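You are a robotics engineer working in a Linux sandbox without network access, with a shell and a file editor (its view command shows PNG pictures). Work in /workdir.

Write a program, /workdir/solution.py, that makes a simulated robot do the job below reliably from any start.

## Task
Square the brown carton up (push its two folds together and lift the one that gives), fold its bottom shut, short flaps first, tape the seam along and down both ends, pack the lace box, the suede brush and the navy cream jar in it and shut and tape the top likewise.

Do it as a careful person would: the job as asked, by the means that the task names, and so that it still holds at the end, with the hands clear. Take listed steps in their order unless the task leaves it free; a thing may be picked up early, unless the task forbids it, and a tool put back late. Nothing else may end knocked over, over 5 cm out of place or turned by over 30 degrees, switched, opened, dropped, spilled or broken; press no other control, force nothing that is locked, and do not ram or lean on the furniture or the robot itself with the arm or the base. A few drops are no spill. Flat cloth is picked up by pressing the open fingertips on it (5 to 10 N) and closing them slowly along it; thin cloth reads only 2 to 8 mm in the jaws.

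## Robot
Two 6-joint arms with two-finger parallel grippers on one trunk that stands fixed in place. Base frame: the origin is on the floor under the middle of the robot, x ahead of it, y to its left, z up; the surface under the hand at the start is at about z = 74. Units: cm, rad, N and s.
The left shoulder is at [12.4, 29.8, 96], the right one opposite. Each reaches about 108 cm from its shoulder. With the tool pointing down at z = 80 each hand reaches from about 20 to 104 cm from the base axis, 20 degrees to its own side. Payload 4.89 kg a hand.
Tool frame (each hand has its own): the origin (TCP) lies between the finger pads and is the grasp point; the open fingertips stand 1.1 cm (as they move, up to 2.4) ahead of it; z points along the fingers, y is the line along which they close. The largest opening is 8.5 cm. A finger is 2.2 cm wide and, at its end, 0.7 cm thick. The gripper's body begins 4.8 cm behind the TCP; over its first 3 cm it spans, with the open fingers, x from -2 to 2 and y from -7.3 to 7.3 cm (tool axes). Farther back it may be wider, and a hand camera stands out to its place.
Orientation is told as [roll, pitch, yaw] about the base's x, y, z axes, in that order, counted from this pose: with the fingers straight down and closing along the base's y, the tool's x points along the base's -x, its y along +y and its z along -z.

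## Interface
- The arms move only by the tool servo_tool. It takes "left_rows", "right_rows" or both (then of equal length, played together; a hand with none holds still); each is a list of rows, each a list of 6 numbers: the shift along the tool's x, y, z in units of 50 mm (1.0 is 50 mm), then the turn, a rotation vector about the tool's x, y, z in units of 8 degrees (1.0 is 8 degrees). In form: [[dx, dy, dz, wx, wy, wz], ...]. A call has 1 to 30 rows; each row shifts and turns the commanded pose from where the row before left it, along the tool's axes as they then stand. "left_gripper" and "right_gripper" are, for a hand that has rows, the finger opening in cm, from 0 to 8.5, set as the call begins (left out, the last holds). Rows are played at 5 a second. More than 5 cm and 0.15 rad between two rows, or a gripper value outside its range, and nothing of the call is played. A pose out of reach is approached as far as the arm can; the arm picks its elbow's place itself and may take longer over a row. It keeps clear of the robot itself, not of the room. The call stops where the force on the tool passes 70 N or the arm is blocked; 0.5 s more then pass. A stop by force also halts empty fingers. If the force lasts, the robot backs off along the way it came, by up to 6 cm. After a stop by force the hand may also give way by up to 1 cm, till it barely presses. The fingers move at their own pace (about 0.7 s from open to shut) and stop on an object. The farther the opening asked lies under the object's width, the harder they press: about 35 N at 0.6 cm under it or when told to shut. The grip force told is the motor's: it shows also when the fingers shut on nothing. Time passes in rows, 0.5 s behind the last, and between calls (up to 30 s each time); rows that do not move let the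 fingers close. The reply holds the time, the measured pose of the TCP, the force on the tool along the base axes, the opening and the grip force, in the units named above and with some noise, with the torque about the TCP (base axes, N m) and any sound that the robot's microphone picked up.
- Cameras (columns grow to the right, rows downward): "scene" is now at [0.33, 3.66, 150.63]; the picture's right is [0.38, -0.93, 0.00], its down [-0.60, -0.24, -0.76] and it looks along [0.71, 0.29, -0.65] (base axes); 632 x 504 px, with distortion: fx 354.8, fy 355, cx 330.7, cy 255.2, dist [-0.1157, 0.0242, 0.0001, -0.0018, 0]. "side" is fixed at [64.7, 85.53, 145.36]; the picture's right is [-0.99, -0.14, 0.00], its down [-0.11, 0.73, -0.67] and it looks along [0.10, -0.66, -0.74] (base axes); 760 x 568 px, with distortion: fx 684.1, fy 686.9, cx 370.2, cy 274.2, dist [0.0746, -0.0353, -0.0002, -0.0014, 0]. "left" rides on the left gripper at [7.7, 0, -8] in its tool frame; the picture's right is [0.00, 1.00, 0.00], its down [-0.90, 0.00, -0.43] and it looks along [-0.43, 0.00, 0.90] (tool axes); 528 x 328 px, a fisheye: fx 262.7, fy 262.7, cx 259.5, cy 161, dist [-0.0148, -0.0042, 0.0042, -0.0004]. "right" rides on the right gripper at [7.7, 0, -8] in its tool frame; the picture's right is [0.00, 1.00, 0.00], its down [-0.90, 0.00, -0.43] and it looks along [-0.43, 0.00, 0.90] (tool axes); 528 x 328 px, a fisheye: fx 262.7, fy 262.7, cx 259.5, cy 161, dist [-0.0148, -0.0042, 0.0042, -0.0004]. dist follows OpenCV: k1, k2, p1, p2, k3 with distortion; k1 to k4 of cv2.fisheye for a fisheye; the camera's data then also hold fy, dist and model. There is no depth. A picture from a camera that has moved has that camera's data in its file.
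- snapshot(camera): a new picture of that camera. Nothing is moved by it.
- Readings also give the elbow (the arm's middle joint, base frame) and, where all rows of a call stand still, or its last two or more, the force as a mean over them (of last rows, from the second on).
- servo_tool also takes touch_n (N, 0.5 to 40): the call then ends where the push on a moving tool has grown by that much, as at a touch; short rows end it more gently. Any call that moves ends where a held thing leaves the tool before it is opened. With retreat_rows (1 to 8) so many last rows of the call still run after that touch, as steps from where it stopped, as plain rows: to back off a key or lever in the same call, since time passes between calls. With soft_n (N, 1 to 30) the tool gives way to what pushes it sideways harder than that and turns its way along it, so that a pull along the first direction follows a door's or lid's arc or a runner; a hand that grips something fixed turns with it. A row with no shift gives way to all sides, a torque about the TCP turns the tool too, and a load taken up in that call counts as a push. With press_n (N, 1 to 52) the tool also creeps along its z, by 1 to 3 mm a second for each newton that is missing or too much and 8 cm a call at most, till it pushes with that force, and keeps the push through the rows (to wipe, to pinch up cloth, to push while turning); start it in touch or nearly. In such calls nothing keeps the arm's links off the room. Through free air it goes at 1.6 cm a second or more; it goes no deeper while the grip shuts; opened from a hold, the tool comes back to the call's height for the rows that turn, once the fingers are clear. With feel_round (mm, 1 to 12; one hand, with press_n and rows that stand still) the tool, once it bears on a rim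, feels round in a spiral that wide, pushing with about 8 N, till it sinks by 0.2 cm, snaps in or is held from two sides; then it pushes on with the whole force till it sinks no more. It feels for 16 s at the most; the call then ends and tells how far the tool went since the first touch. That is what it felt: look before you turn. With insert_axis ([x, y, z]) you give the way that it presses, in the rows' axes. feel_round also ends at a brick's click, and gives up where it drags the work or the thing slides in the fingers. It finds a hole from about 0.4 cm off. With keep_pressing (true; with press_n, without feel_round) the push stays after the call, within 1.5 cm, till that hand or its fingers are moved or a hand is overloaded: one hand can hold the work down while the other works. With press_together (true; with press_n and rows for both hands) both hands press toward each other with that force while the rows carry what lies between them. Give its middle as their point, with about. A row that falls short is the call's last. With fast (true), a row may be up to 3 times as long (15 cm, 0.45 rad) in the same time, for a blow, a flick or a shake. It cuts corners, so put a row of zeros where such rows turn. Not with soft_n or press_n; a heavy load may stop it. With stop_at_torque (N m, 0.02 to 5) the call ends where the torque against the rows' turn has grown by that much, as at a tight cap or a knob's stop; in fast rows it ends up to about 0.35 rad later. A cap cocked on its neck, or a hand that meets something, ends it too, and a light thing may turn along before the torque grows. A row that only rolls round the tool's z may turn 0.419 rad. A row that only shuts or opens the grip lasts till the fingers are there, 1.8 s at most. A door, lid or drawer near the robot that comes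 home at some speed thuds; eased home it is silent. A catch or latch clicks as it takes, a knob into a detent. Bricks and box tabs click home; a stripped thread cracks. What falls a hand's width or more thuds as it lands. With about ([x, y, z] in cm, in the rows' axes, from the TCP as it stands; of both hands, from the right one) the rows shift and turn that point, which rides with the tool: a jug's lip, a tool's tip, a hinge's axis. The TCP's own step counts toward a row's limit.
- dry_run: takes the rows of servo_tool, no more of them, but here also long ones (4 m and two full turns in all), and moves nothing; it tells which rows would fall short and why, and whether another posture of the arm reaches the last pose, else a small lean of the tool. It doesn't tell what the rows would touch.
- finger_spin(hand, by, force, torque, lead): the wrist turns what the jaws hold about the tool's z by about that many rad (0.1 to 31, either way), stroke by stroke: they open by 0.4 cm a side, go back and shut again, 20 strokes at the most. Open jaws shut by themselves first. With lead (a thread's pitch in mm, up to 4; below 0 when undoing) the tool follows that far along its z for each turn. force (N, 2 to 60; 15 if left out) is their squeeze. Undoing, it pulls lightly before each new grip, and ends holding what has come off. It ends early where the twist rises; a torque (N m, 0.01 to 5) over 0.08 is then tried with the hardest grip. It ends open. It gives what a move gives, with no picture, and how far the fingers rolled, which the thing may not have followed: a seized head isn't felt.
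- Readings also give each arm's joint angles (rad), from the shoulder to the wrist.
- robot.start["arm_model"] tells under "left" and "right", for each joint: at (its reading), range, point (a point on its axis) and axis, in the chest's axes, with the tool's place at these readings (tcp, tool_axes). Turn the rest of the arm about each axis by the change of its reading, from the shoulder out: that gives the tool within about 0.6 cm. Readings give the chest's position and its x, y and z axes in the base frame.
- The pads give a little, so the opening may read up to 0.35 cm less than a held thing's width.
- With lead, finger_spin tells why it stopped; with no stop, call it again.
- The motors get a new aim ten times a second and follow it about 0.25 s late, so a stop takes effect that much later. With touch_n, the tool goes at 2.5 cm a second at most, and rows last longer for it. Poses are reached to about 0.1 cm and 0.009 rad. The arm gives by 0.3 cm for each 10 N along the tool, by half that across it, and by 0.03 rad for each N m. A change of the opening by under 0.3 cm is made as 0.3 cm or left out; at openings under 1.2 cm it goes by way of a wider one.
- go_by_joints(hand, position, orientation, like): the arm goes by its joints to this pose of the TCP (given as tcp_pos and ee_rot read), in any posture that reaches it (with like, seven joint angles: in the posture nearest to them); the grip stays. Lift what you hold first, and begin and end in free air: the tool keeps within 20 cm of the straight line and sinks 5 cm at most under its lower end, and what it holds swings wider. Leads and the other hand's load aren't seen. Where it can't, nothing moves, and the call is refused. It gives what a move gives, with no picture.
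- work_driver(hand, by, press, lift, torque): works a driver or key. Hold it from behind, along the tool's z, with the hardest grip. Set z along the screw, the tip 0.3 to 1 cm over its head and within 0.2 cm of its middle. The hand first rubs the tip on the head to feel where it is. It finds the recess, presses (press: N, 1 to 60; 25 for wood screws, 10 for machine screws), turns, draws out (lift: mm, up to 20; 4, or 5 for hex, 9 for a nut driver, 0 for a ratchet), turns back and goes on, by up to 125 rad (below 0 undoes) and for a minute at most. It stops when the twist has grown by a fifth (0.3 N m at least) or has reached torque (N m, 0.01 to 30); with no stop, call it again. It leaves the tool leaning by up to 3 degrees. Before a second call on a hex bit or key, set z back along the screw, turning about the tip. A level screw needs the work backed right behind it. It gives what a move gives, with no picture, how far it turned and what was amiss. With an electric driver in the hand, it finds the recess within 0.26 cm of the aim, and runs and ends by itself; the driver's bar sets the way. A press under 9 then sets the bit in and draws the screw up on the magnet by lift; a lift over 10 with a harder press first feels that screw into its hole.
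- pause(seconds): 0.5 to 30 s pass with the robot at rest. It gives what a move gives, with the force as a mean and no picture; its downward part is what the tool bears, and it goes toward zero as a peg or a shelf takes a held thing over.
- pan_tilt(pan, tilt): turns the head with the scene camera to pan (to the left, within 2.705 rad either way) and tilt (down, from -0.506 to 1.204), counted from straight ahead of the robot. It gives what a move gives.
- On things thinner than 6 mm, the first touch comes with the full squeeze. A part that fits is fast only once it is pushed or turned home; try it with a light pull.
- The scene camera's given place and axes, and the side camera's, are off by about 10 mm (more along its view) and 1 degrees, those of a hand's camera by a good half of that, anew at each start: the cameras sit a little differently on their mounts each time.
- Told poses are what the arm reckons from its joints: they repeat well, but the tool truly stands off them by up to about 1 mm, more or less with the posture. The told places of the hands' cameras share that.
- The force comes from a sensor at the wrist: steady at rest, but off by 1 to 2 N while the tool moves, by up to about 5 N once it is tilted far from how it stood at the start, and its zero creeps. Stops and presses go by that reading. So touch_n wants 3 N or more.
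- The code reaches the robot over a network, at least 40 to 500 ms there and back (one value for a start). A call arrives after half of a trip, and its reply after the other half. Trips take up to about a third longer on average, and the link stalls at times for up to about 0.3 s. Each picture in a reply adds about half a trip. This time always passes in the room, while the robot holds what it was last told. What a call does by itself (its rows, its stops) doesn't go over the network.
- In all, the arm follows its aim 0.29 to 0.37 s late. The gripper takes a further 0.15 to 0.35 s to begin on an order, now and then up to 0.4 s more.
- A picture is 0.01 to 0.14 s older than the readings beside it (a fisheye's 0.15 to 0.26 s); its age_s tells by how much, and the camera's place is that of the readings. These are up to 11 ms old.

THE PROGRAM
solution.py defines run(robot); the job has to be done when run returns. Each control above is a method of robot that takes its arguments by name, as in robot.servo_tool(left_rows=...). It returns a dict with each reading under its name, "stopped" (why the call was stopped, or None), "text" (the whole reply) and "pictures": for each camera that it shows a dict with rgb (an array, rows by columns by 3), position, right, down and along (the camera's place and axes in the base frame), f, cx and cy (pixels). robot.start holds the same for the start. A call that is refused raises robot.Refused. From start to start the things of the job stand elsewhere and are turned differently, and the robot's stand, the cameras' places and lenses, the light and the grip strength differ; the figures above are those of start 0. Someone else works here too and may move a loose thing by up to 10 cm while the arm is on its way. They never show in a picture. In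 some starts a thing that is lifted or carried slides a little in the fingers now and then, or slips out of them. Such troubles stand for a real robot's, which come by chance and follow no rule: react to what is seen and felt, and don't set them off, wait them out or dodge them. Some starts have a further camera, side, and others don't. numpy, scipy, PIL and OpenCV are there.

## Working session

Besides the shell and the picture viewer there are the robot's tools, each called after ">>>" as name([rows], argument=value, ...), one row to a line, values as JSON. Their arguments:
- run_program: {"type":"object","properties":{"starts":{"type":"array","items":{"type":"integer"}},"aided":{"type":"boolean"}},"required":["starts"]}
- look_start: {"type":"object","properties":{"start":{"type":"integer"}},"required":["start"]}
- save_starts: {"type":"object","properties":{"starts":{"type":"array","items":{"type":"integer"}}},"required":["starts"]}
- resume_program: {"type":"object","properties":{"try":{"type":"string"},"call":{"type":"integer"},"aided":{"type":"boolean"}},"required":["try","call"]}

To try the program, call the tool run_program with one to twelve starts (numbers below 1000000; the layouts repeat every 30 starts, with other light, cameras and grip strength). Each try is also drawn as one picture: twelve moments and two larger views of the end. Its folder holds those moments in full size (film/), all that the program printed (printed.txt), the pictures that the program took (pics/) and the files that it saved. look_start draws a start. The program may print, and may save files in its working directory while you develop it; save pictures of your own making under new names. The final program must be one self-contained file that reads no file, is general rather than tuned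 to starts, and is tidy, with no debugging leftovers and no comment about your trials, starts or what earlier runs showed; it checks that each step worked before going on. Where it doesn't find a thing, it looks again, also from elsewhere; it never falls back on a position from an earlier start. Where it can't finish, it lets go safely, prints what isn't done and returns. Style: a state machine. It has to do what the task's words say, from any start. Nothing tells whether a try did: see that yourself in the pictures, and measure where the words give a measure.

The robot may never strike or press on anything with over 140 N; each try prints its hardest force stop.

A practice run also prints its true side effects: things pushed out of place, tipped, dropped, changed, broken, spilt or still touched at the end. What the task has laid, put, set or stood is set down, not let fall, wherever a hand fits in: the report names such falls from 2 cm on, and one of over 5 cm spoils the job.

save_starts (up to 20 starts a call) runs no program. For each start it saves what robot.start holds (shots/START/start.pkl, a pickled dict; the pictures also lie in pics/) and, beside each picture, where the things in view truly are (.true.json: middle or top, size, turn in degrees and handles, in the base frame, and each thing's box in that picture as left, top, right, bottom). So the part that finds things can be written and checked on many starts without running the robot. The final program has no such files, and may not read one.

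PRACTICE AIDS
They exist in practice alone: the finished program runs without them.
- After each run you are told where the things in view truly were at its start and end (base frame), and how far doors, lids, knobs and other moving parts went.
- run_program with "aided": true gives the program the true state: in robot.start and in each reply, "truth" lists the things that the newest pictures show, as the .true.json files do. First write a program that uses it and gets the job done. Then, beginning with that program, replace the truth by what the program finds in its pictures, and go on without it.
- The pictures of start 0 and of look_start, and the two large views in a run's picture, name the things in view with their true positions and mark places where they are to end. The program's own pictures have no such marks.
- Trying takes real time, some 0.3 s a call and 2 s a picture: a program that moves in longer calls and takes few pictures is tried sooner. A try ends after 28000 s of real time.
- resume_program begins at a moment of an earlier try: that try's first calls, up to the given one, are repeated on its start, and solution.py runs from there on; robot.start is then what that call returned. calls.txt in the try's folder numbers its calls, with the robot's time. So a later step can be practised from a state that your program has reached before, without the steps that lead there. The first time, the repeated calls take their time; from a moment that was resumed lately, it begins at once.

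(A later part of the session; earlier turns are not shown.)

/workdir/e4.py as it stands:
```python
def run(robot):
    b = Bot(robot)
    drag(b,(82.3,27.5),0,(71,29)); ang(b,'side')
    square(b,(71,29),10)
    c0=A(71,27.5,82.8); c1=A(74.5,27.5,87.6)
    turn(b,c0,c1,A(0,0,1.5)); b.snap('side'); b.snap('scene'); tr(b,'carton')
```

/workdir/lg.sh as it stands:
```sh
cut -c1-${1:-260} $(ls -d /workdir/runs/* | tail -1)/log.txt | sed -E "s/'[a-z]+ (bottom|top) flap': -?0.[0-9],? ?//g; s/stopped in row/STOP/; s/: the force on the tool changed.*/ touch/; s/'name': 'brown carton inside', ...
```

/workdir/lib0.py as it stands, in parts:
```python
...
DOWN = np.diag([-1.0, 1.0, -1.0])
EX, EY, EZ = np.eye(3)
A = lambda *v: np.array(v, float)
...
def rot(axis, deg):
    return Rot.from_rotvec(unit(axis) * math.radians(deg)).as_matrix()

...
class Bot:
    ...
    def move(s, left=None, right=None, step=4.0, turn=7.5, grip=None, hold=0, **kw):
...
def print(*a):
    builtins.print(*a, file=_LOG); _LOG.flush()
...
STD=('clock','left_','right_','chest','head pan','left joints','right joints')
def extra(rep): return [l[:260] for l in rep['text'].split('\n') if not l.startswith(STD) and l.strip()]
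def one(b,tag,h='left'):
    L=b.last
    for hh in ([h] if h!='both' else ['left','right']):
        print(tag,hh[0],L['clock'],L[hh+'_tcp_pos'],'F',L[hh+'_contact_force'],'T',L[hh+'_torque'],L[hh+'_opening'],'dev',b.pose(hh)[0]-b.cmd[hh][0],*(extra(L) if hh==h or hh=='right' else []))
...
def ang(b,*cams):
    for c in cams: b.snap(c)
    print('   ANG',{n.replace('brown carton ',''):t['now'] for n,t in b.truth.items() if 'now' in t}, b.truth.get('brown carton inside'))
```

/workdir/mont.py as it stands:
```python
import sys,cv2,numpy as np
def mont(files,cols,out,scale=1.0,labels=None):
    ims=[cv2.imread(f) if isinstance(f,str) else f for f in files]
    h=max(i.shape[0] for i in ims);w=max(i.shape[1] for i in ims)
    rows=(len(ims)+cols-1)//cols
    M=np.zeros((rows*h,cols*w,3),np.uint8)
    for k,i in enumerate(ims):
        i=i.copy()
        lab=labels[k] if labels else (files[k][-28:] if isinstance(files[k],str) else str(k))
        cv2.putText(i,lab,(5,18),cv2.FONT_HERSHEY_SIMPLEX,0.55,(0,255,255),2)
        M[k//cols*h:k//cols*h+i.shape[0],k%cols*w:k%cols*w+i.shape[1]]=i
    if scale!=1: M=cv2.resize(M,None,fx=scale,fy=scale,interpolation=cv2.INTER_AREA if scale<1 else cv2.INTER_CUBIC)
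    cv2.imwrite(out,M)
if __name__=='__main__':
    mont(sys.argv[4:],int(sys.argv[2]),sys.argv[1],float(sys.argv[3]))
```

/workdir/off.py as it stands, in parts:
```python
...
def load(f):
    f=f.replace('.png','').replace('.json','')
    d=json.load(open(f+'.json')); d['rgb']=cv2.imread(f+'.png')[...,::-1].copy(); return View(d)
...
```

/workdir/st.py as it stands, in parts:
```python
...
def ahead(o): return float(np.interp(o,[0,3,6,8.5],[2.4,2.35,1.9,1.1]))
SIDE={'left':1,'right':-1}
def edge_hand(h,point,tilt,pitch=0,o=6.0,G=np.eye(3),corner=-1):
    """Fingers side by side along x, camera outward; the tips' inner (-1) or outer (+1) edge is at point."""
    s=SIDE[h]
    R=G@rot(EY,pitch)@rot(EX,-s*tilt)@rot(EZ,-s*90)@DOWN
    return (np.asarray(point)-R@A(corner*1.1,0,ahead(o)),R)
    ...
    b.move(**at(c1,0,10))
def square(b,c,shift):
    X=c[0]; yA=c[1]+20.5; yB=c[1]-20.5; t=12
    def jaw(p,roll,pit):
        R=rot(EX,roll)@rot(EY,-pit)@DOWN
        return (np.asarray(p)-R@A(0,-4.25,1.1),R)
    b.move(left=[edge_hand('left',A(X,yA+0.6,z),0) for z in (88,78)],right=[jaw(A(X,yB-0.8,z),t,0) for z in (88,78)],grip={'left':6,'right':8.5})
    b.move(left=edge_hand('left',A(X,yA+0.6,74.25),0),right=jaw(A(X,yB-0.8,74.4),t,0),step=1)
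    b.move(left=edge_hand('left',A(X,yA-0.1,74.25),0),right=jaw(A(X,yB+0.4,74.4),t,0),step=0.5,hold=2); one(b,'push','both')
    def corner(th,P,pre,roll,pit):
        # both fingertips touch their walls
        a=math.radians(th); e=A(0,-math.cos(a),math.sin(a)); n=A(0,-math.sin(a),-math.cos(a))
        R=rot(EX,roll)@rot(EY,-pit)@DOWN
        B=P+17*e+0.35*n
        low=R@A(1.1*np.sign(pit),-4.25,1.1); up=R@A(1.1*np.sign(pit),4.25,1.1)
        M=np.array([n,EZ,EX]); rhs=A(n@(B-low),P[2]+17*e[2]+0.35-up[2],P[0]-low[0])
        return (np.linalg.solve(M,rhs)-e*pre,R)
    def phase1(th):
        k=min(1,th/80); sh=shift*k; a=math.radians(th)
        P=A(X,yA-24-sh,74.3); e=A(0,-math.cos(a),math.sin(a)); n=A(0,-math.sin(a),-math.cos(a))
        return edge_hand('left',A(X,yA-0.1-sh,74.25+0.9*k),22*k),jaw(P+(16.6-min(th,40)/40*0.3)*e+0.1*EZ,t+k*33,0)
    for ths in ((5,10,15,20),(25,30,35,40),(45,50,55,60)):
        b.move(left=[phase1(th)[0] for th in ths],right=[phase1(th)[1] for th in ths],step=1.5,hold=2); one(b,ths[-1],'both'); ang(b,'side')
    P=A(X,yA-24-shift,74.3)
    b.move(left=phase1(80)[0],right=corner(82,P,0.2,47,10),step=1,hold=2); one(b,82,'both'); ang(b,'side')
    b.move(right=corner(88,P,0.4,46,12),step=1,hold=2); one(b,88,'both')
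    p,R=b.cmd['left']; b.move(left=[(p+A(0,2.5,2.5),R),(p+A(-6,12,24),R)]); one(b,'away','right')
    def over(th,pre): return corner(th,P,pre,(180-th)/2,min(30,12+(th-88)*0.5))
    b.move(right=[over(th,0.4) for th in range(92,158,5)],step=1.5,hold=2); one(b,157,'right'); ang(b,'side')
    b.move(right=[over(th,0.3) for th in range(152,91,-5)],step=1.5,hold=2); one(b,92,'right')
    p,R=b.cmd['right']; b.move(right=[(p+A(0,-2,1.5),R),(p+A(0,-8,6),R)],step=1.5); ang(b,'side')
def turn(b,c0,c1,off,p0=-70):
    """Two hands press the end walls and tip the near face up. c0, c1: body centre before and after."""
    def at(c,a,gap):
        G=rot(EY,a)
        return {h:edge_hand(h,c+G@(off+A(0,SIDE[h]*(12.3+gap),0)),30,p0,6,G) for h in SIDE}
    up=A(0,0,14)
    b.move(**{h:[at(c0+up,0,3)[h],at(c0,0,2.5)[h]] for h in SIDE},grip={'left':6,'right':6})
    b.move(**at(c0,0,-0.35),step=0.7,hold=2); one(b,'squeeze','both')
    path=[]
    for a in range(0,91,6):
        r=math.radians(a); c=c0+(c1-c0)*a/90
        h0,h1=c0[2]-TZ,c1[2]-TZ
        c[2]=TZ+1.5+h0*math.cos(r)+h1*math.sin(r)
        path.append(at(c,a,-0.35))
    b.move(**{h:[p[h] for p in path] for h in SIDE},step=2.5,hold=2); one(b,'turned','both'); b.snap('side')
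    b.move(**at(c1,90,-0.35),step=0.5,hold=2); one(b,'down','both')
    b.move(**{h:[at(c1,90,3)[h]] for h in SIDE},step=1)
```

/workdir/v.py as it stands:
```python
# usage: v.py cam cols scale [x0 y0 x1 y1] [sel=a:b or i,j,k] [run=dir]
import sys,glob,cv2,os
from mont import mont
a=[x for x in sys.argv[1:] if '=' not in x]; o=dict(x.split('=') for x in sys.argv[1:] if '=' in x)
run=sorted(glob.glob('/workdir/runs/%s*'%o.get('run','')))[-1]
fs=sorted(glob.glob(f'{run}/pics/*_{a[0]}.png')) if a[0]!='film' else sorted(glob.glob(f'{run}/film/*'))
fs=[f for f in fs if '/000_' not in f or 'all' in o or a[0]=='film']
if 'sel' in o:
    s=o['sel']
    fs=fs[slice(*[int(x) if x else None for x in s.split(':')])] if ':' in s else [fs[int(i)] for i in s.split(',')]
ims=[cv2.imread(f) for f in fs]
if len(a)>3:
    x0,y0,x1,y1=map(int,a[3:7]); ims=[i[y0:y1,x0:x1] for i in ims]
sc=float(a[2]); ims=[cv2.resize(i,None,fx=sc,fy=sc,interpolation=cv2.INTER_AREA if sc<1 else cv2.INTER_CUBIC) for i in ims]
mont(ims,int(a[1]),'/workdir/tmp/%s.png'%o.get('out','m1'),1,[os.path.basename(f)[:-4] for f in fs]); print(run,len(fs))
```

View /workdir/start0/pics/000_side.png

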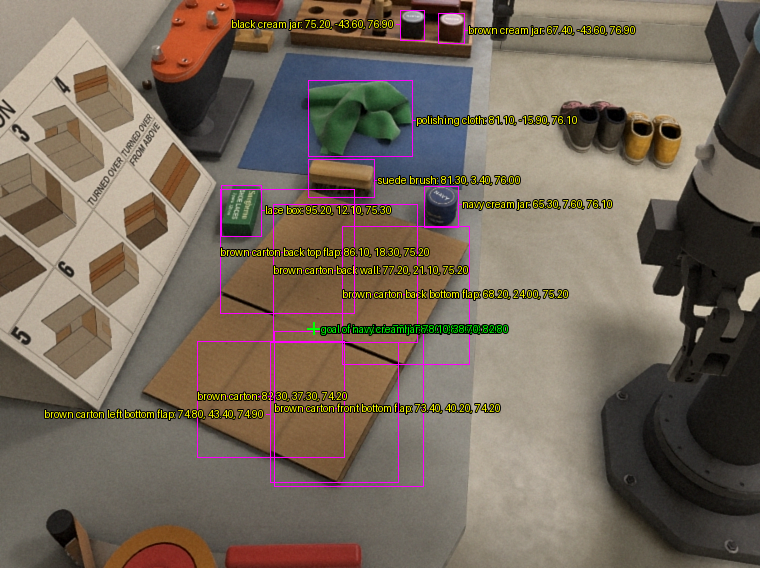

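```bash
cd /workdir; ls runs runs/009* ; cut -c1-220 runs/009*/log.txt | head -90; cat shots/3/pics/000_side.true.json | python3 -c "
import json,sys
d=json.load(sys.stdin)
for t in (d if isinstance(d,list) else d['things']): print(t)"
```

```text
runs:
003_start3
004_start3
005_start3
006_start3
007_start3
008_start3
009_start3
010_start3
011_start3

runs/009_start3:
calls.txt
film
film.png
log.txt
pics
printed.txt
solution.py
(8.5, 0) r 7.8 [67.99, -22.01, 75.24] F [-0.1, 0.1, 0.9] T [-0.01, 0.01, 0.0] 8.53 dev [0. 0. 0.] stopped in row 17 (right hand): the force on the tool changed by as much as was asked; the commanded pose now lies on the 
(6, 0) r 14.1 [68.02, -21.98, 76.05] F [0.3, 0.3, 0.8] T [-0.03, -0.02, 0.02] 6.05 dev [0. 0. 0.] stopped in row 15 (right hand): the force on the tool changed by as much as was asked; the commanded pose now lies on the 
(3, 0) r 20.0 [67.94, -21.96, 76.53] F [-0.2, -0.3, 1.1] T [0.0, -0.05, 0.02] 2.95 dev [0. 0. 0.] stopped in row 14 (right hand): the force on the tool changed by as much as was asked; the commanded pose now lies on the 
(0, 0) r 26.1 [68.03, -22.04, 76.58] F [0.0, 0.1, 0.9] T [-0.01, -0.03, 0.01] 0.0 dev [0. 0. 0.] stopped in row 14 (right hand): the force on the tool changed by as much as was asked; the commanded pose now lies on the r
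(0, 30) r 32.4 [68.01, -21.96, 76.43] F [0.3, -1.6, 0.1] T [0.3, 0.09, 0.04] 0.0 dev [0. 0. 0.] stopped in row 14 (right hand): the force on the tool changed by as much as was asked; the commanded pose now lies on the ro
(8.5, 30) r 38.0 [68.01, -21.97, 77.47] F [0.5, -1.2, -1.0] T [0.29, 0.03, 0.01] 8.5 dev [0. 0. 0.] stopped in row 11 (right hand): the force on the tool changed by as much as was asked; the commanded pose now lies on th
push l 48.4 [82.3, 49.89, 76.1] F [-0.1, 6.4, 0.5] T [0.16, 0.05, -0.05] 6.05 dev [0.   0.29 0.  ]
push r 48.4 [82.27, 11.37, 77.87] F [0.9, -8.7, 3.0] T [-0.2, 0.14, 0.05] 8.53 dev [-0.03 -0.22 -0.02]
10 l 50.7 [82.28, 48.81, 76.04] F [0.1, 10.4, -1.6] T [0.11, 0.0, -0.06] 6.05 dev [-0.02  0.41 -0.11]
10 r 50.7 [82.01, 10.23, 80.39] F [0.1, -11.3, -0.7] T [-0.04, 0.07, 0.02] 8.57 dev [-0.08 -0.3  -0.25]
30 l 53.6 [82.3, 46.46, 76.16] F [0.2, 11.6, -2.1] T [-0.01, 0.18, -0.07] 6.05 dev [ 0.    0.45 -0.07]
30 r 53.6 [81.62, 9.25, 85.68] F [-1.3, -11.8, 1.9] T [-0.08, -0.06, -0.06] 8.57 dev [ 0.01 -0.34 -0.06]
   ANG {'left bottom flap': 0.0, 'front bottom flap': 0.1, 'left wall': 28.6, 'back bottom flap': 0.0, 'right bottom flap': -0.0, 'left top flap': 0.0, 'back wall': 151.4, 'back top flap': 0.0, 'front top flap': 0.0} {'n
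45 l 56.8 [82.29, 44.73, 76.22] F [-0.4, 13.8, -2.2] T [0.03, -0.09, -0.07] 6.05 dev [-0.01  0.52 -0.06]
45 r 56.8 [81.24, 9.62, 89.13] F [-1.2, -12.1, 5.8] T [-0.28, -0.12, -0.12] 8.57 dev [ 0.01 -0.34  0.19]
60 l 59.1 [82.32, 42.87, 76.33] F [0.7, 11.4, -2.1] T [0.02, 0.02, -0.12] 6.05 dev [0.02 0.46 0.01]
60 r 59.1 [80.87, 10.89, 91.71] F [-0.5, -9.4, 9.3] T [-0.22, -0.17, -0.14] 8.53 dev [ 0.05 -0.2   0.36]
70 l 61.3 [82.32, 41.56, 76.35] F [-1.0, 9.5, -2.2] T [-0.09, -0.09, -0.28] 6.05 dev [0.02 0.35 0.  ]
70 r 61.3 [80.83, 12.1, 92.82] F [-1.1, -7.0, 8.8] T [-0.06, -0.19, -0.14] 8.42 dev [ 0.05 -0.04  0.27]
   ANG {'left bottom flap': 0.0, 'front bottom flap': 0.1, 'left wall': 72.8, 'back bottom flap': 0.0, 'right bottom flap': -0.0, 'left top flap': 0.0, 'back wall': 107.2, 'back top flap': 0.0, 'front top flap': 0.0} {'n
80 l 64.8 [82.26, 41.31, 76.13] F [0.1, 5.2, -4.8] T [-0.03, 0.09, 0.15] 6.05 dev [-0.04  0.1  -0.22]
80 r 64.8 [83.06, 15.14, 89.59] F [-4.7, -5.8, 10.2] T [0.66, 0.01, -0.19] 8.6 dev [-0.15  0.01  0.51]
   ANG {'left bottom flap': 0.0, 'front bottom flap': 0.2, 'left wall': 82.2, 'back bottom flap': 0.0, 'right bottom flap': -0.0, 'left top flap': 0.0, 'back wall': 97.8, 'back top flap': 0.0, 'front top flap': 0.2} {'na
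90 l 67.8 [82.23, 41.49, 76.16] F [1.0, 10.0, -6.1] T [-0.72, 0.11, 0.2] 6.05 dev [-0.07  0.28 -0.19]
90 r 67.8 [83.07, 17.12, 90.07] F [-3.5, -11.6, 8.7] T [0.54, -0.07, 0.01] 8.64 dev [ 0.01 -0.18  0.4 ]
   ANG {'left bottom flap': 0.0, 'front bottom flap': 0.2, 'left wall': 89.6, 'back bottom flap': 0.0, 'right bottom flap': -0.0, 'left top flap': 0.0, 'back wall': 90.4, 'back top flap': 0.0, 'front top flap': 0.2, 'rig
90 l 70.4 [82.21, 41.5, 76.16] F [0.7, 10.2, -6.5] T [-0.72, 0.09, 0.21] 6.05 dev [-0.09  0.29 -0.19]
90 r 70.4 [83.07, 17.14, 90.07] F [-3.8, -12.2, 15.3] T [0.5, -0.02, -0.03] 8.64 dev [ 0.01 -0.16  0.8 ]
away r 74.8 [83.03, 17.36, 89.96] F [-1.9, -5.1, 13.6] T [0.35, -0.04, -0.18] 8.6 dev [-0.03  0.06  0.69]
   ANG {'left bottom flap': 0.0, 'front bottom flap': 0.2, 'left wall': 89.0, 'back bottom flap': 0.0, 'right bottom flap': -0.0, 'left top flap': 0.0, 'back wall': 91.0, 'back top flap': 0.0, 'front top flap': 0.2, 'rig
130 r 78.7 [82.27, 26.41, 86.63] F [-1.8, -0.2, 1.8] T [0.27, -0.13, -0.09] 8.53 dev [-0.14  0.12 -0.15]
   ANG {'left bottom flap': 0.0, 'front bottom flap': 0.2, 'left wall': 133.7, 'back bottom flap': 0.0, 'right bottom flap': -0.0, 'left top flap': 0.0, 'back wall': 46.3, 'back top flap': 0.0, 'front top flap': 0.2, 'ri
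95 r 82.7 [82.96, 18.55, 89.75] F [-0.3, 0.1, 7.3] T [0.55, 0.06, -0.27] 8.57 dev [-0.02  0.11  0.28]
65 r 85.8 [83.43, 12.1, 88.52] F [-1.4, -4.3, 5.9] T [0.66, 0.11, -0.19] 8.53 dev [0.   0.01 0.33]
   ANG {'left bottom flap': 0.0, 'front bottom flap': 0.4, 'left wall': 72.9, 'back bottom flap': 0.0, 'right bottom flap': -0.0, 'left top flap': 0.0, 'back wall': 107.1, 'back top flap': 0.0, 'front top flap': 0.2, 'ri
90 r 89.6 [82.97, 17.43, 89.7] F [-0.6, -3.4, 9.0] T [0.72, 0.12, -0.09] 8.53 dev [-0.09  0.13  0.43]
145 r 92.8 [82.43, 28.34, 86.54] F [-3.3, -10.8, 24.0] T [0.76, 0.03, 0.11] 8.64 dev [ 0.28 -0.65  2.41] right hand out of reach, approached as far as the arm can: row 11 (row 11: joint 3 at its end (1 is at the shoulder
   ANG {'left bottom flap': 0.0, 'front bottom flap': 0.4, 'left wall': 135.0, 'back bottom flap': 0.0, 'right bottom flap': -0.0, 'left top flap': 0.0, 'back wall': 45.0, 'back top flap': 0.0, 'front top flap': 0.2, 'ri
95 r 95.3 [82.35, 25.92, 87.16] F [-2.0, -1.2, 0.4] T [0.31, -0.21, -0.14] 8.53 dev [0. 0. 0.] stopped in row 4 (right hand): the held thing left the tool; the commanded pose is now the measured one
65 r 99.3 [83.48, 11.85, 88.97] F [0.5, -4.3, 11.7] T [0.81, 0.3, -0.23] 8.57 dev [ 0.05 -0.24  0.78]
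   ANG {'left bottom flap': 0.0, 'front bottom flap': 0.4, 'left wall': 79.7, 'back bottom flap': 0.0, 'right bottom flap': -0.0, 'left top flap': 0.0, 'back wall': 100.3, 'back top flap': 0.0, 'front top flap': 0.2, 'ri
90 r 103.1 [83.02, 17.26, 89.95] F [-2.2, -3.1, 10.0] T [0.57, 0.04, -0.15] 8.57 dev [-0.04 -0.04  0.68]
160 r 106.4 [82.41, 28.25, 86.53] F [0.8, -10.0, 28.2] T [0.92, 0.07, -0.06] 8.64 dev [ 0.51 -2.68  5.7 ] right hand out of reach, approached as far as the arm can: row 11 (row 11: joint 3 at its end (1 is at the shoulde
   ANG {'left bottom flap': 0.0, 'front bottom flap': 0.4, 'left wall': 135.1, 'back bottom flap': 0.0, 'right bottom flap': -0.0, 'left top flap': 0.0, 'back wall': 45.0, 'back top flap': 0.0, 'front top flap': 0.2, 'ri
95 r 109.2 [82.47, 25.82, 87.92] F [-1.6, -0.6, 0.2] T [0.22, -0.13, -0.12] 8.53 dev [0. 0. 0.] stopped in row 5 (right hand): the held thing left the tool; the commanded pose is now the measured one
65 r 113.3 [83.51, 11.94, 89.12] F [0.5, -3.7, 14.7] T [0.88, 0.37, -0.25] 8.57 dev [ 0.08 -0.15  0.93]
   ANG {'left bottom flap': 0.0, 'front bottom flap': 0.7, 'left wall': 83.8, 'back bottom flap': 0.0, 'right bottom flap': -0.0, 'left top flap': 0.0, 'back wall': 96.3, 'back top flap': 0.0, 'front top flap': 0.2, 'rig
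90 r 117.0 [83.0, 17.35, 89.9] F [-1.3, -1.9, 9.6] T [0.71, 0.12, -0.11] 8.53 dev [-0.06  0.05  0.63]
{'name': 'brown carton', 'centre': [82.3, 36.0, 74.2], 'size': [24.0, 10.1, 0.4], 'yaw': -90.0, 'tilt': 0, 'foot_top_z': [74.0, 74.3], 'box': [277, 367, 427, 503]}
{'name': 'lace box', 'centre': [94.8, -1.2, 75.4], 'size': [8.5, 4.2, 2.6], 'yaw': 107.0, 'tilt': 1, 'foot_top_z': [74.0, 76.8], 'box': [386, 104, 423, 163]}
{'name': 'brown carton inside', 'top': [77.9, 36.0, 82.8], 'size': [22.8, 15.8], 'yaw': -90.0}
{'name': 'suede brush', 'centre': [83.3, 1.3, 76.0], 'size': [10.0, 3.6, 4.0], 'yaw': -2.0, 'tilt': 0, 'foot_top_z': [74.0, 78.0], 'box': [436, 140, 513, 199]}
{'name': 'navy cream jar', 'centre': [70.8, -0.4, 76.1], 'size': [4.8, 4.8, 4.2], 'yaw': 89.0, 'tilt': 0, 'foot_top_z': [74.0, 78.2], 'box': [545, 167, 588, 214]}
{'name': 'brown carton left bottom flap', 'centre': [73.3, 39.5, 74.9], 'handles': [[69.8, 36.8, 75.0]], 'moves': 'turns', 'axis': [0.0, -1.0, 0.03], 'pivot': [77.6, 39.5, 74.9], 'now': 0.0, 'shut_open': [90.0, 0.0], 'box': [359, 367, 493, 534]}
{'name': 'brown carton front bottom flap', 'centre': [72.9, 36.0, 74.2], 'handles': [[69.5, 39.9, 74.2]], 'moves': 'turns', 'axis': [0.0, 1.0, 0.0], 'pivot': [77.2, 36.0, 74.2], 'now': 0.0, 'shut_open': [90.0, 0.0], 'box': [364, 354, 516, 536]}
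{'name': 'brown carton left wall', 'centre': [82.3, 39.5, 74.9], 'moves': 'turns', 'axis': [-1.0, 0.0, 0.0], 'pivot': [82.3, 31.0, 75.0], 'now': 2.0, 'shut_open': [90.0, 0.0], 'box': [280, 334, 424, 500]}
{'name': 'brown carton back bottom flap', 'centre': [72.9, 19.0, 75.2], 'handles': [[69.4, 15.1, 75.2]], 'moves': 'turns', 'axis': [0.0, -1.0, 0.0], 'pivot': [77.2, 19.0, 75.2], 'now': 0.0, 'shut_open': [90.0, 0.0], 'box': [428, 220, 562, 395]}
{'name': 'brown carton right bottom flap', 'centre': [73.3, 15.5, 74.5], 'handles': [[69.8, 18.2, 74.4]], 'moves': 'turns', 'axis': [0.0, 1.0, -0.03], 'pivot': [77.6, 15.5, 74.5], 'now': -0.0, 'shut_open': [90.0, 0.0]}
{'name': 'red tape gun', 'centre': [87.2, 57.4, 76.9], 'size': [30.7, 12.5, 5.8], 'yaw': 10.0, 'tilt': 0, 'foot_top_z': [74.0, 79.8], 'handles': [[78.3, 54.0, 76.9]], 'box': [102, 429, 384, 571]}
{'name': 'brown carton left top flap', 'centre': [91.3, 39.5, 74.9], 'handles': [[94.8, 39.5, 74.9]], 'moves': 'turns', 'axis': [0.0, 1.0, -0.03], 'pivot': [87.0, 39.5, 74.9], 'now': 0.0, 'shut_open': [90.0, 0.0], 'box': [215, 309, 351, 459]}
{'name': 'brown carton back wall', 'centre': [82.3, 19.0, 75.2], 'moves': 'turns', 'axis': [-1.0, 0.0, 0.0], 'pivot': [82.3, 7.0, 75.0], 'now': 178.0, 'shut_open': [90.0, 0.0], 'box': [347, 192, 501, 368]}
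```

```bash
cd /workdir; cut -c1-170 runs/011*/log.txt | head -20; python3 - <<'E'
s=open('st.py').read()
a=s.index('def square'); b=s.index('def turn')
new='''def square(b,c,shift):
    X=c[0]; yA=c[1]+20.5; yB=c[1]-20.5; t=25
    def jaw(p,roll,pit):
        R=rot(EX,roll)@rot(EY,-pit)@DOWN
        return (np.asarray(p)-R@A(0,-4.25,1.1),R)
    b.move(left=[edge_hand('left',A(X,yA+0.6,z),0) for z in (88,78)],right=[jaw(A(X,yB-0.8,z),t,0) for z in (88,78)],grip={'left':6,'right':8.5})
    b.move(left=edge_hand('left',A(X,yA+0.6,74.15),0),right=jaw(A(X,yB-0.8,74.9),t,0),step=1)
    b.move(left=edge_hand('left',A(X,yA-0.3,74.15),0),right=jaw(A(X,yB+0.7,74.9),t,0),step=0.5,hold=2); one(b,'push','both')
    def corner(th,P,pre,roll,pit):
        # both fingertips touch their walls
        a=math.radians(th); e=A(0,-math.cos(a),math.sin(a)); n=A(0,-math.sin(a),-math.cos(a))
        R=rot(EX,roll)@rot(EY,-pit)@DOWN
        B=P+17*e+0.35*n
        low=R@A(1.1*np.sign(pit),-4.25,1.1); up=R@A(1.1*np.sign(pit),4.25,1.1)
        M=np.array([n,EZ,EX]); rhs=A(n@(B-low),P[2]+17*e[2]+0.35-up[2],P[0]-low[0])
        return (np.linalg.solve(M,rhs)-e*pre,R)
    def phase1(th):
        k=min(1,max(0,(th-30)/50)); sh=shift*k; a=math.radians(th)
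        return edge_hand('left',A(X,yA-0.3-sh,74.15+0.6*k),22*k),jaw(A(X,yA-24-sh-16.2*math.cos(a),74.9+15.3*math.sin(a)),t+min(th,90)/90*20,0)
    for ths in ((5,10),(15,20),(25,30),(35,40,45,50,55,60)):
        b.move(left=[phase1(th)[0] for th in ths],right=[phase1(th)[1] for th in ths],step=1.0,hold=2); one(b,ths[-1],'both'); ang(b,'side')
    P=A(X,yA-24-shift,74.3)
    b.move(left=phase1(80)[0],right=corner(82,P,0.2,47,10),step=1,hold=2); one(b,82,'both'); ang(b,'side')
    b.move(right=corner(88,P,0.4,46,12),step=1,hold=2); one(b,88,'both')
    p,R=b.cmd['left']; b.move(left=[(p+A(0,2.5,2.5),R),(p+A(-6,12,24),R)]); one(b,'away','right')
    def over(th,pre): return corner(th,P,pre,(180-th)/2,min(30,12+(th-88)*0.5))
    b.move(right=[over(th,0.4) for th in range(92,158,5)],step=1.5,hold=2); one(b,157,'right'); ang(b,'side')
    b.move(right=[over(th,0.3) for th in range(152,91,-5)],step=1.5,hold=2); one(b,92,'right')
    p,R=b.cmd['right']; b.move(right=[(p+A(0,-2,1.5),R),(p+A(0,-8,6),R)],step=1.5); ang(b,'side')
'''
open('st.py','w').write(s[:a]+new+s[b:])
s=open('lib0.py').read()
s=s.replace("""print('   ANG',{n.replace('brown carton ',''):t['now'] for n,t in b.truth.items() if 'now' in t}, b.truth.get('brown carton inside'))""",
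"""print('   ANG',' '.join(''.join(w[0] for w in n.split()[2:])+'=%.0f'%t['now'] for n,t in sorted(b.truth.items()) if 'now' in t), [(b.truth.get('brown carton') or {}).get(k) for k in ('centre','yaw','tilt')])""")
s=s.replace("def extra(rep): return [l[:260]","def extra(rep): return [l[:120]")
open('lib0.py','w').write(s)
E
cat lib0.py kin.py cam.py st.py e4.py > solution.py
```

```text
press l 5.4 [79.37, 39.58, 77.61] F [0.1, 0.3, 5.1] T [0.02, 0.14, 0.01] 0.0 dev [-0.01  0.08  0.26]
press r 5.4 [73.89, 15.15, 77.82] F [-2.8, -1.0, 8.8] T [0.11, -0.15, -0.05] 0.0 dev [0.02 0.01 0.53]
dragged l 8.9 [68.21, 40.97, 77.66] F [1.7, -1.5, 4.4] T [0.04, 0.0, 0.0] 0.0 dev [ 0.13 -0.03  0.31]
dragged r 8.9 [62.68, 16.57, 77.8] F [1.9, -0.8, 8.8] T [0.07, -0.27, -0.11] 0.0 dev [ 0.11 -0.07  0.51]
   ANG {'left bottom flap': 0.0, 'front bottom flap': 0.1, 'left wall': 2.0, 'back bottom flap': 0.7, 'right bottom flap': -0.4, 'left top flap': 0.0, 'back wall': 178.0,
push l 20.2 [70.98, 50.67, 76.09] F [-0.3, 4.3, 0.5] T [0.01, 0.01, 0.01] 6.12 dev [-0.02  0.17 -0.06]
push r 20.2 [70.99, 12.56, 76.33] F [0.0, -4.5, -0.4] T [0.1, 0.0, -0.01] 8.53 dev [-0.01 -0.27 -0.03]
20 l 23.3 [71.04, 48.63, 76.13] F [-0.4, 14.1, -3.0] T [0.07, -0.03, -0.07] 6.05 dev [ 0.04  0.45 -0.13]
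20 r 23.3 [71.12, 10.64, 82.59] F [0.2, -14.1, 0.0] T [-0.1, 0.03, -0.01] 8.57 dev [ 0.12 -0.51  0.06]
   ANG {'left bottom flap': 0.0, 'front bottom flap': 0.1, 'left wall': 2.0, 'back bottom flap': 0.7, 'right bottom flap': -0.3, 'left top flap': 0.0, 'back wall': 178.0,
40 l 26.2 [71.05, 45.89, 76.39] F [-0.1, 1.1, -0.8] T [-0.18, 0.01, -0.02] 6.05 dev [0.05 0.05 0.03]
40 r 26.2 [71.01, 11.14, 87.91] F [0.4, -1.8, -2.0] T [0.32, 0.07, 0.01] 8.53 dev [ 0.01 -0.08  0.04]
   ANG {'left bottom flap': 0.0, 'front bottom flap': 0.0, 'left wall': 2.0, 'back bottom flap': 0.7, 'right bottom flap': -0.3, 'left top flap': 0.0, 'back wall': 178.0,
60 l 30.1 [71.13, 43.8, 76.87] F [-0.4, 9.4, 7.1] T [-0.09, 0.02, -0.02] 6.08 dev [0.13 0.31 0.44]
60 r 30.1 [71.03, 12.28, 92.16] F [-0.2, -8.9, 0.2] T [0.29, 0.03, 0.0] 8.68 dev [ 0.03 -0.32  0.22]
   ANG {'left bottom flap': 0.0, 'front bottom flap': 0.0, 'left wall': 2.0, 'back bottom flap': 0.7, 'right bottom flap': -0.3, 'left top flap': 0.0, 'back wall': 178.0,
82 l 33.3 [71.15, 41.44, 76.87] F [-0.2, 8.8, 6.6] T [-0.13, -0.07, 0.01] 6.8 dev [0.15 0.31 0.37]
82 r 33.3 [71.91, 15.06, 89.29] F [-1.5, -14.3, 0.6] T [0.15, 0.07, 0.12] 8.68 dev [ 0.02 -0.54  0.24]
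   ANG {'left bottom flap': 0.0, 'front bottom flap': 0.0, 'left wall': 2.0, 'back bottom flap': 0.7, 'right bottom flap': -0.3, 'left top flap': 0.0, 'back wall': 178.0,
88 l 35.8 [71.12, 41.57, 76.94] F [-1.1, 12.0, 7.9] T [-0.06, 0.01, -0.14] 6.84 dev [0.12 0.44 0.44]
```

>>> run_program(starts=[3], aided=true)

```text
start 3: the program ran to its end; ended at 73 s after 33 calls; force stops 1, the hardest at 73 N; side effects: none; picture: runs/012_start3/film.png
truly, at the start (base frame, cm): brown carton middle [82.3, 36.0, 74.2], turned -90.0 degrees; lace box middle [94.8, -1.2, 75.4], turned 107.0 degrees; brown carton inside top [77.9, 36.0, 82.8], turned -90.0 degrees; suede brush middle [83.3, 1.3, 76.0], turned -2.0 degrees; navy cream jar middle [70.8, -0.4, 76.1], turned 89.0 degrees; brown carton left bottom flap middle [73.3, 39.5, 74.9], turned to 0.0 degrees (shut 90.0, open 0.0); brown carton front bottom flap middle [72.9, 36.0, 74.2], turned to 0.0 degrees (shut 90.0, open 0.0); brown carton left wall middle [82.3, 39.5, 74.9], turned to 2.0 degrees (shut 90.0, open 0.0); brown carton back bottom flap middle [72.9, 19.0, 75.2], turned to 0.0 degrees (shut 90.0, open 0.0); brown carton right bottom flap middle [73.3, 15.5, 74.5], turned to -0.0 degrees (shut 90.0, open 0.0); red tape gun middle [87.2, 57.4, 76.9], turned 10.0 degrees; brown carton left top flap middle [91.3, 39.5, 74.9], turned to 0.0 degrees (shut 90.0, open 0.0); brown carton back wall middle [82.3, 19.0, 75.2], turned to 178.0 degrees (shut 90.0, open 0.0)
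truly, at the end (base frame, cm): brown carton middle [65.9, 27.6, 87.6], turned -90.0 degrees; lace box middle [94.8, -1.2, 75.4], turned 107.0 degrees; brown carton inside top [74.6, 27.7, 92.1], turned -90.0 degrees; suede brush middle [83.3, 1.3, 76.0], turned -2.0 degrees; navy cream jar middle [70.8, -0.4, 76.1], turned 89.0 degrees; brown carton left wall middle [74.5, 39.8, 87.6], turned to 89.4 degrees (shut 90.0, open 0.0); brown carton right wall middle [74.7, 15.4, 87.6], turned to 89.4 degrees (shut 90.0, open 0.0); brown carton left bottom flap middle [74.5, 39.8, 96.6], turned to 0.0 degrees (shut 90.0, open 0.0); brown carton right bottom flap middle [74.7, 15.4, 96.6], turned to -0.4 degrees (shut 90.0, open 0.0); brown carton right top flap middle [74.7, 15.4, 78.7], turned to -0.0 degrees (shut 90.0, open 0.0); brown carton left top flap middle [74.5, 39.8, 78.7], turned to 0.0 degrees (shut 90.0, open 0.0); brown carton back wall middle [83.3, 27.6, 87.6], turned to 90.6 degrees (shut 90.0, open 0.0); brown carton back bottom flap middle [83.2, 27.6, 97.0], turned to 0.7 degrees (shut 90.0, open 0.0); red tape gun middle [83.9, 57.3, 76.9], turned 14.0 degrees; brown carton back top flap middle [83.3, 27.6, 78.3], turned to -0.4 degrees (shut 90.0, open 0.0); brown carton front bottom flap middle [65.9, 27.6, 97.0], turned to 0.4 degrees (shut 90.0, open 0.0)
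truly, parts that move: brown carton left bottom flap turns from 90 (shut) to 0 (open) degrees: 0 at the start, 0 to 0 on the way, 0 at the end; brown carton front bottom flap turns from 90 (shut) to 0 (open) degrees: 0 at the start, 0 to 0.4 on the way, 0.4 at the end; brown carton left wall turns from 90 (shut) to 0 (open) degrees: 2 at the start, 2 to 135 on the way, 89.4 at the end; brown carton back bottom flap turns from 90 (shut) to 0 (open) degrees: 0 at the start, 0 to 0.8 on the way, 0.7 at the end; brown carton right bottom flap turns from 90 (shut) to 0 (open) degrees: -0 at the start, -0.4 to -0 on the way, -0.4 at the end; brown carton left top flap turns from 90 (shut) to 0 (open) degrees: 0 at the start, 0 to 0 on the way, 0 at the end; brown carton back wall turns from 90 (shut) to 0 (open) degrees: 178 at the start, 45 to 178 on the way, 90.6 at the end; brown carton front top flap turns from 90 (shut) to 0 (open) degrees: 0 at the start, 0 to 1.4 on the way, 1.4 at the end
```

```bash
cd /workdir; sh lg.sh 170; python3 v.py side 4 0.5
```

```text
press l 5.4 [79.38, 39.52, 77.58] F [-0.4, 0.2, 5.0] T [0.03, 0.11, 0.02] 0.0 dev [0.   0.02 0.23]
press r 5.4 [73.91, 15.13, 77.84] F [-3.0, -1.0, 8.6] T [0.09, -0.14, -0.06] 0.0 dev [ 0.04 -0.01  0.55]
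dragged l 8.9 [68.22, 40.95, 77.66] F [1.8, 0.2, 4.3] T [-0.01, -0.02, -0.04] 0.0 dev [ 0.14 -0.05  0.31]
dragged r 8.9 [62.75, 16.55, 77.8] F [1.9, -1.8, 8.8] T [0.06, -0.26, -0.1] 0.0 dev [ 0.18 -0.09  0.51]
   ANG bbf=1 btf=0 bw=178 fbf=0 ftf=0 lbf=0 ltf=0 lw=2 rbf=-0 [[71.3, 37.3, 74.2], -90.0, 0]
push l 20.2 [71.03, 50.64, 76.23] F [-0.5, 9.7, 3.3] T [0.15, 0.01, -0.25] 6.41 dev [0.03 0.34 0.18]
push r 20.2 [71.11, 12.12, 77.64] F [1.0, -11.2, -1.2] T [0.05, 0.03, 0.01] 8.57 dev [ 0.11 -0.47 -0.05]
10 l 22.5 [71.0, 50.67, 76.21] F [-0.2, 9.7, 2.2] T [0.19, -0.02, -0.32] 6.41 dev [0.   0.37 0.16]
10 r 22.5 [71.11, 12.35, 80.44] F [1.2, -11.5, -1.2] T [0.04, 0.05, 0.04] 8.57 dev [ 0.11 -0.47 -0.04]
   ANG bbf=1 btf=0 bw=169 fbf=0 ftf=0 lbf=0 ltf=0 lw=11 rbf=-0 [[71.2, 37.6, 74.2], -90.0, 0]
20 l 25.4 [71.0, 50.69, 76.2] F [-0.3, 10.5, 1.8] T [0.15, -0.02, -0.34] 6.41 dev [0.   0.39 0.15]
20 r 25.4 [71.11, 12.97, 83.24] F [0.5, -11.1, -0.1] T [-0.04, 0.04, -0.01] 8.57 dev [ 0.11 -0.47  0.06]
   ANG bbf=1 btf=0 bw=160 fbf=0 ftf=0 lbf=0 ltf=0 lw=20 rbf=-0 [[71.2, 37.6, 74.2], -90.0, 0]
30 l 28.4 [71.0, 50.69, 76.2] F [-0.5, 11.1, 2.0] T [0.11, -0.09, -0.3] 6.41 dev [0.   0.39 0.15]
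30 r 28.4 [71.11, 13.98, 85.86] F [1.6, -12.3, 1.4] T [-0.04, -0.01, 0.04] 8.57 dev [ 0.11 -0.53  0.14]
   ANG bbf=1 btf=0 bw=150 fbf=0 ftf=0 lbf=0 ltf=0 lw=30 rbf=-0 [[71.2, 37.6, 74.2], -90.0, 0]
60 l 32.4 [71.01, 45.02, 76.14] F [-0.1, 9.8, -0.3] T [0.03, -0.03, -0.13] 6.12 dev [0.01 0.32 0.03]
60 r 32.4 [71.08, 13.7, 92.0] F [0.4, -7.7, 4.7] T [0.06, 0.05, 0.0] 8.57 dev [ 0.08 -0.35  0.35]
   ANG bbf=1 btf=0 bw=117 fbf=0 ftf=0 lbf=0 ltf=0 lw=63 rbf=-0 [[71.2, 37.6, 74.2], -90.0, 0]
82 l 36.0 [71.09, 41.07, 76.22] F [0.6, 4.9, 0.5] T [-0.15, -0.13, 0.13] 6.08 dev [0.09 0.14 0.12]
82 r 36.0 [71.91, 15.42, 89.2] F [-1.3, -5.0, 1.3] T [0.27, -0.05, -0.02] 8.57 dev [ 0.02 -0.18  0.15]
   ANG bbf=1 btf=0 bw=97 fbf=0 ftf=1 lbf=0 ltf=0 lw=83 rbf=-0 [[71.2, 37.6, 74.2], -90.0, 0]
88 l 38.5 [71.08, 41.12, 76.19] F [0.3, 6.0, 0.0] T [-0.09, -0.15, 0.14] 6.08 dev [0.08 0.19 0.09]
88 r 38.5 [71.85, 16.61, 89.38] F [-0.9, -5.5, 3.0] T [0.27, -0.04, -0.06] 8.6 dev [ 0.   -0.18  0.29]
away r 41.1 [71.84, 16.66, 89.37] F [-0.9, -4.0, 2.8] T [0.38, -0.1, -0.09] 8.57 dev [-0.01 -0.13  0.28]
157 r 45.2 [71.8, 30.08, 86.79] F [-5.0, -2.4, 7.7] T [0.28, -0.19, -0.07] 8.57 dev [0. 0. 0.] stops so far: 1, the hardest at 73 N STOP 16 (right hand): the fo
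   ANG bbf=1 btf=0 bw=45 fbf=0 ftf=1 lbf=0 ltf=0 lw=135 rbf=-0 rtf=-0 rw=135 [[71.2, 37.6, 74.2], -90.0, 0]
92 r 50.4 [71.83, 17.68, 89.42] F [-2.6, -0.9, 3.6] T [0.41, -0.1, -0.12] 8.53 dev [0.03 0.01 0.07] stops so far: 1, the hardest at 73 N
   ANG bbf=1 btf=0 bw=95 fbf=0 ftf=1 lbf=0 ltf=0 lw=85 rbf=-0 rtf=-0 rw=85 [[72.0, 27.2, 74.2], -89.0, 0]
squeeze l 61.6 [69.95, 41.72, 84.68] F [-2.0, 6.7, -2.2] T [-0.1, -0.25, 0.43] 6.08 dev [-0.02  0.37  0.01]
squeeze r 61.6 [70.1, 13.3, 84.58] F [-6.5, -9.7, 2.7] T [0.17, 0.02, -0.56] 6.05 dev [ 0.13 -0.35 -0.09] stops so far: 1, the hardest at 73 N
turned l 66.3 [76.33, 41.78, 90.11] F [-1.2, 9.8, -2.7] T [-0.18, 0.02, 0.03] 6.08 dev [-0.04  0.43 -0.02]
turned r 66.3 [76.53, 13.33, 89.97] F [2.0, -10.0, -2.3] T [0.17, 0.24, 0.13] 6.05 dev [ 0.16 -0.32 -0.16] stops so far: 1, the hardest at 73 N
down l 69.7 [76.43, 41.82, 88.85] F [0.0, 10.9, 3.0] T [-0.19, -0.02, 0.05] 6.01 dev [0.06 0.47 0.22]
down r 69.7 [76.52, 13.38, 88.7] F [0.9, -9.6, 2.1] T [0.26, 0.32, 0.15] 6.08 dev [ 0.15 -0.27  0.07] stops so far: 1, the hardest at 73 N
    bc {'centre': [65.9, 27.6, 87.6], 'yaw': -90.0, 'tilt': 90}
    bc inside {'top': [74.6, 27.7, 92.1], 'yaw': -90.0}
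    bc left bottom flap {'centre': [74.5, 39.8, 96.6], 'axis': [1.0, 0.0, 0.0], 'pivot': [74.5, 39.8, 92.3], 'now': 0.0}
    bc front bottom flap {'centre': [65.9, 27.6, 97.0], 'axis': [-0.01, 1.0, 0.0], 'pivot': [65.9, 27.6, 92.7], 'now': 0.4}
    bc left wall {'centre': [74.5, 39.8, 87.6], 'axis': [0.0, 0.0, 1.0], 'pivot': [83.0, 39.6, 87.6], 'now': 89.4}
    bc back bottom flap {'centre': [83.2, 27.6, 97.0], 'axis': [0.01, -1.0, 0.0], 'pivot': [83.3, 27.6, 92.7], 'now': 0.7}
    bc right bottom flap {'centre': [74.7, 15.4, 96.6], 'axis': [-1.0, 0.0, 0.0], 'pivot': [74.7, 15.4, 92.3], 'now': -0.4}
    bc left top flap {'centre': [74.5, 39.8, 78.7], 'axis': [-1.0, 0.0, 0.0], 'pivot': [74.5, 39.8, 83.0], 'now': 0.0}
    bc back wall {'centre': [83.3, 27.6, 87.6], 'axis': [0.0, 0.0, 1.0], 'pivot': [83.2, 15.6, 87.6], 'now': 90.6}
    bc front top flap {'centre': [66.0, 27.6, 78.3], 'axis': [0.01, -1.0, 0.0], 'pivot': [65.9, 27.6, 82.6], 'now': 1.4}
    bc back top flap {'centre': [83.3, 27.6, 78.3], 'axis': [-0.01, 1.0, 0.0], 'pivot': [83.3, 27.6, 82.6], 'now': -0.4}
    bc right wall {'centre': [74.7, 15.4, 87.6], 'axis': [0.0, 0.0, 1.0], 'pivot': [66.2, 15.6, 87.6], 'now': 89.4}
    bc right top flap {'centre': [74.7, 15.4, 78.7], 'axis': [1.0, 0.0, 0.0], 'pivot': [74.7, 15.4, 83.0], 'now': -0.0}
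/workdir/runs/012_start3 10
```

View /workdir/tmp/m1.png

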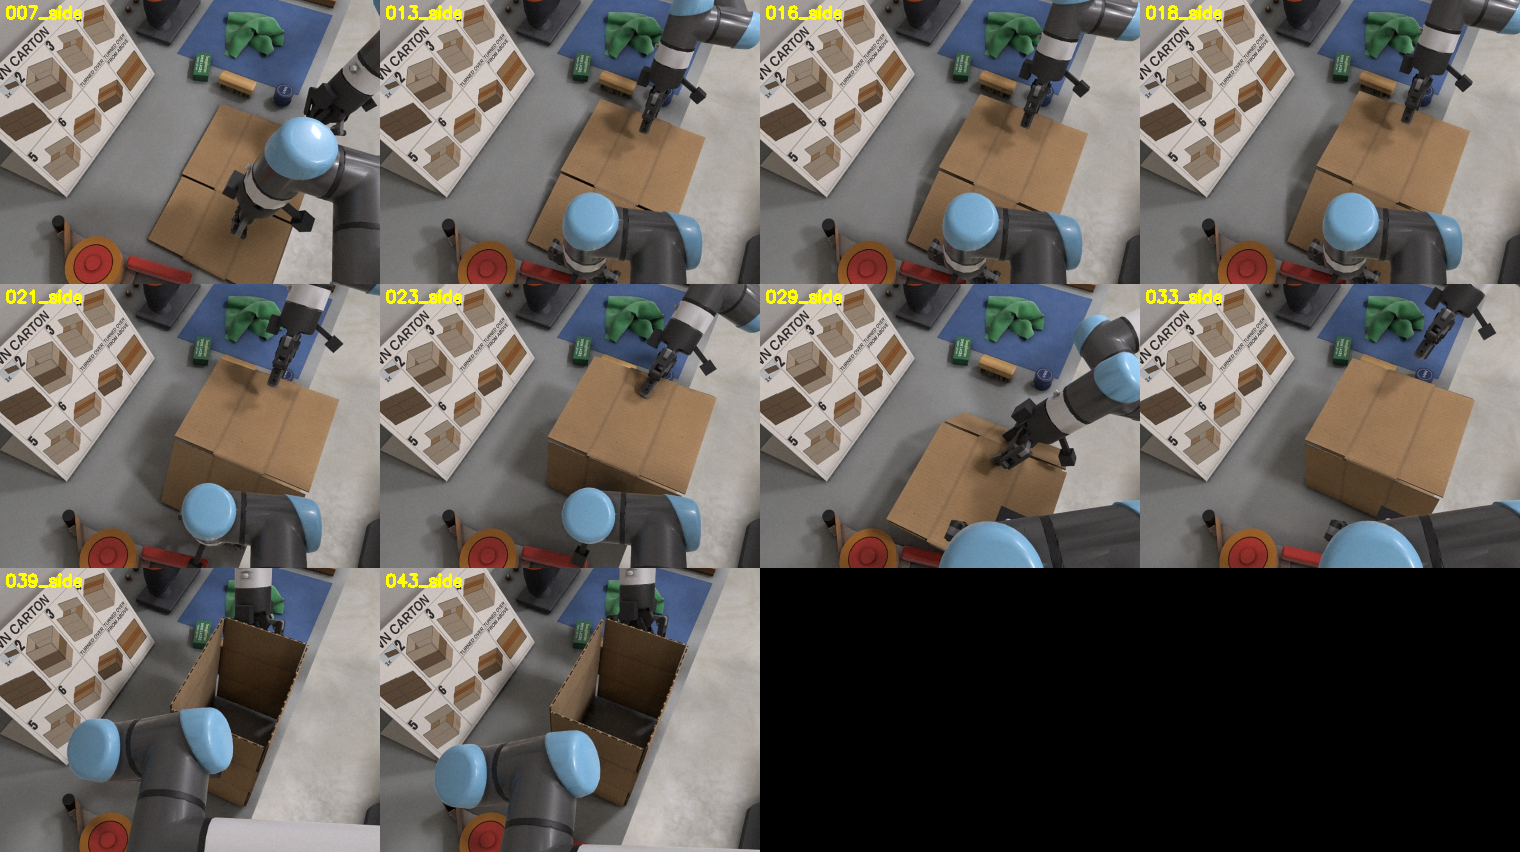

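```bash
cd /workdir; cat runs/012*/calls.txt | cut -c1-150 | tail -22
```

```text
12 25.9 s snapshot
13 28.4 s servo_tool
14 28.9 s snapshot
15 32.4 s servo_tool
16 32.8 s snapshot
17 36.0 s servo_tool
18 36.4 s snapshot
19 38.5 s servo_tool
20 41.1 s servo_tool
21 45.2 s servo_tool
22 45.6 s snapshot
23 50.4 s servo_tool
24 52.9 s servo_tool
25 53.3 s snapshot
26 59.1 s servo_tool
27 61.6 s servo_tool
28 66.3 s servo_tool
29 66.8 s snapshot
30 69.7 s servo_tool
31 71.6 s servo_tool
32 72.0 s snapshot
33 72.7 s snapshot
```

```bash
cd /workdir
cat >> st.py <<'E'

def tip_on_flap(pivot,inward,phi,r,R,o):
    """Pose whose fingertips touch the outer face of a flap folded by phi."""
    a=math.radians(phi); e=EZ*math.cos(a)+inward*math.sin(a); n=EZ*math.sin(a)-inward*math.cos(a)
    half=1.1*abs(n@R[:,0])+(o/2+0.7)*abs(n@R[:,1])
    return (pivot+r*e+n*(0.2+half)-R[:,2]*ahead(o),R)
def short_flaps(b,c,rim,top=128):
    def at(h,phi,r=5.5,o=2):
        s=SIDE[h]; R=rot(EX,-s*25)@rot(EZ,-s*90)@DOWN
        return tip_on_flap(A(c[0],c[1]+s*12.1,rim-0.4),-s*EY,phi,r,R,o)
    up=lambda P,d:(P[0]+d,P[1])
    b.move(**{h:[up(at(h,-25),A(0,0,4)),at(h,-15)] for h in SIDE},grip={'left':2,'right':2})
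    for a0,a1 in((0,45),(54,90),(98,top)):
        b.move(**{h:[at(h,p) for p in np.linspace(a0,a1,5)] for h in SIDE},step=1.5,hold=2); one(b,a1,'both'); ang(b,'side')
    b.move(**{h:[at(h,90),up(at(h,70),A(0,0,3)),up(at(h,70),A(0,SIDE[h]*5,10))] for h in SIDE},step=2); ang(b,'side')
E
cat > e5.py <<'E'
def run(robot):
    b = Bot(robot)
    c=A(74.6,27.6); rim=92.7
    short_flaps(b,c,rim)
    # long flaps: right hand near flap, left hand far flap
    RL_=rot(EX,-20)@rot(EY,15)@rot(EZ,-90)@DOWN
    RR_=rot(EX,25)@rot(EY,-30)@rot(EZ,90)@DOWN
    def at(phi):
        return dict(left=tip_on_flap(A(c[0]+8.7,c[1]+7,rim),-EX,phi,6.5,RL_,0),right=tip_on_flap(A(c[0]-8.7,c[1]-7,rim),EX,phi,6.5,RR_,0))
    up=lambda P,d:(P[0]+d,P[1])
    b.move(**{h:[up(at(-20)[h],A(0,0,7)),at(-15)[h]] for h in SIDE},grip={'left':0,'right':0}); one(b,'pre','both')
    for a0,a1 in((0,45),(54,85),(88,92),(95,100),(105,110)):
        b.move(**{h:[at(p)[h] for p in np.linspace(a0,a1,5)] for h in SIDE},step=1.5,hold=2); one(b,a1,'both'); ang(b,'side')
E
cat lib0.py kin.py cam.py st.py e5.py > solution.py
```

```text
(no output)
```

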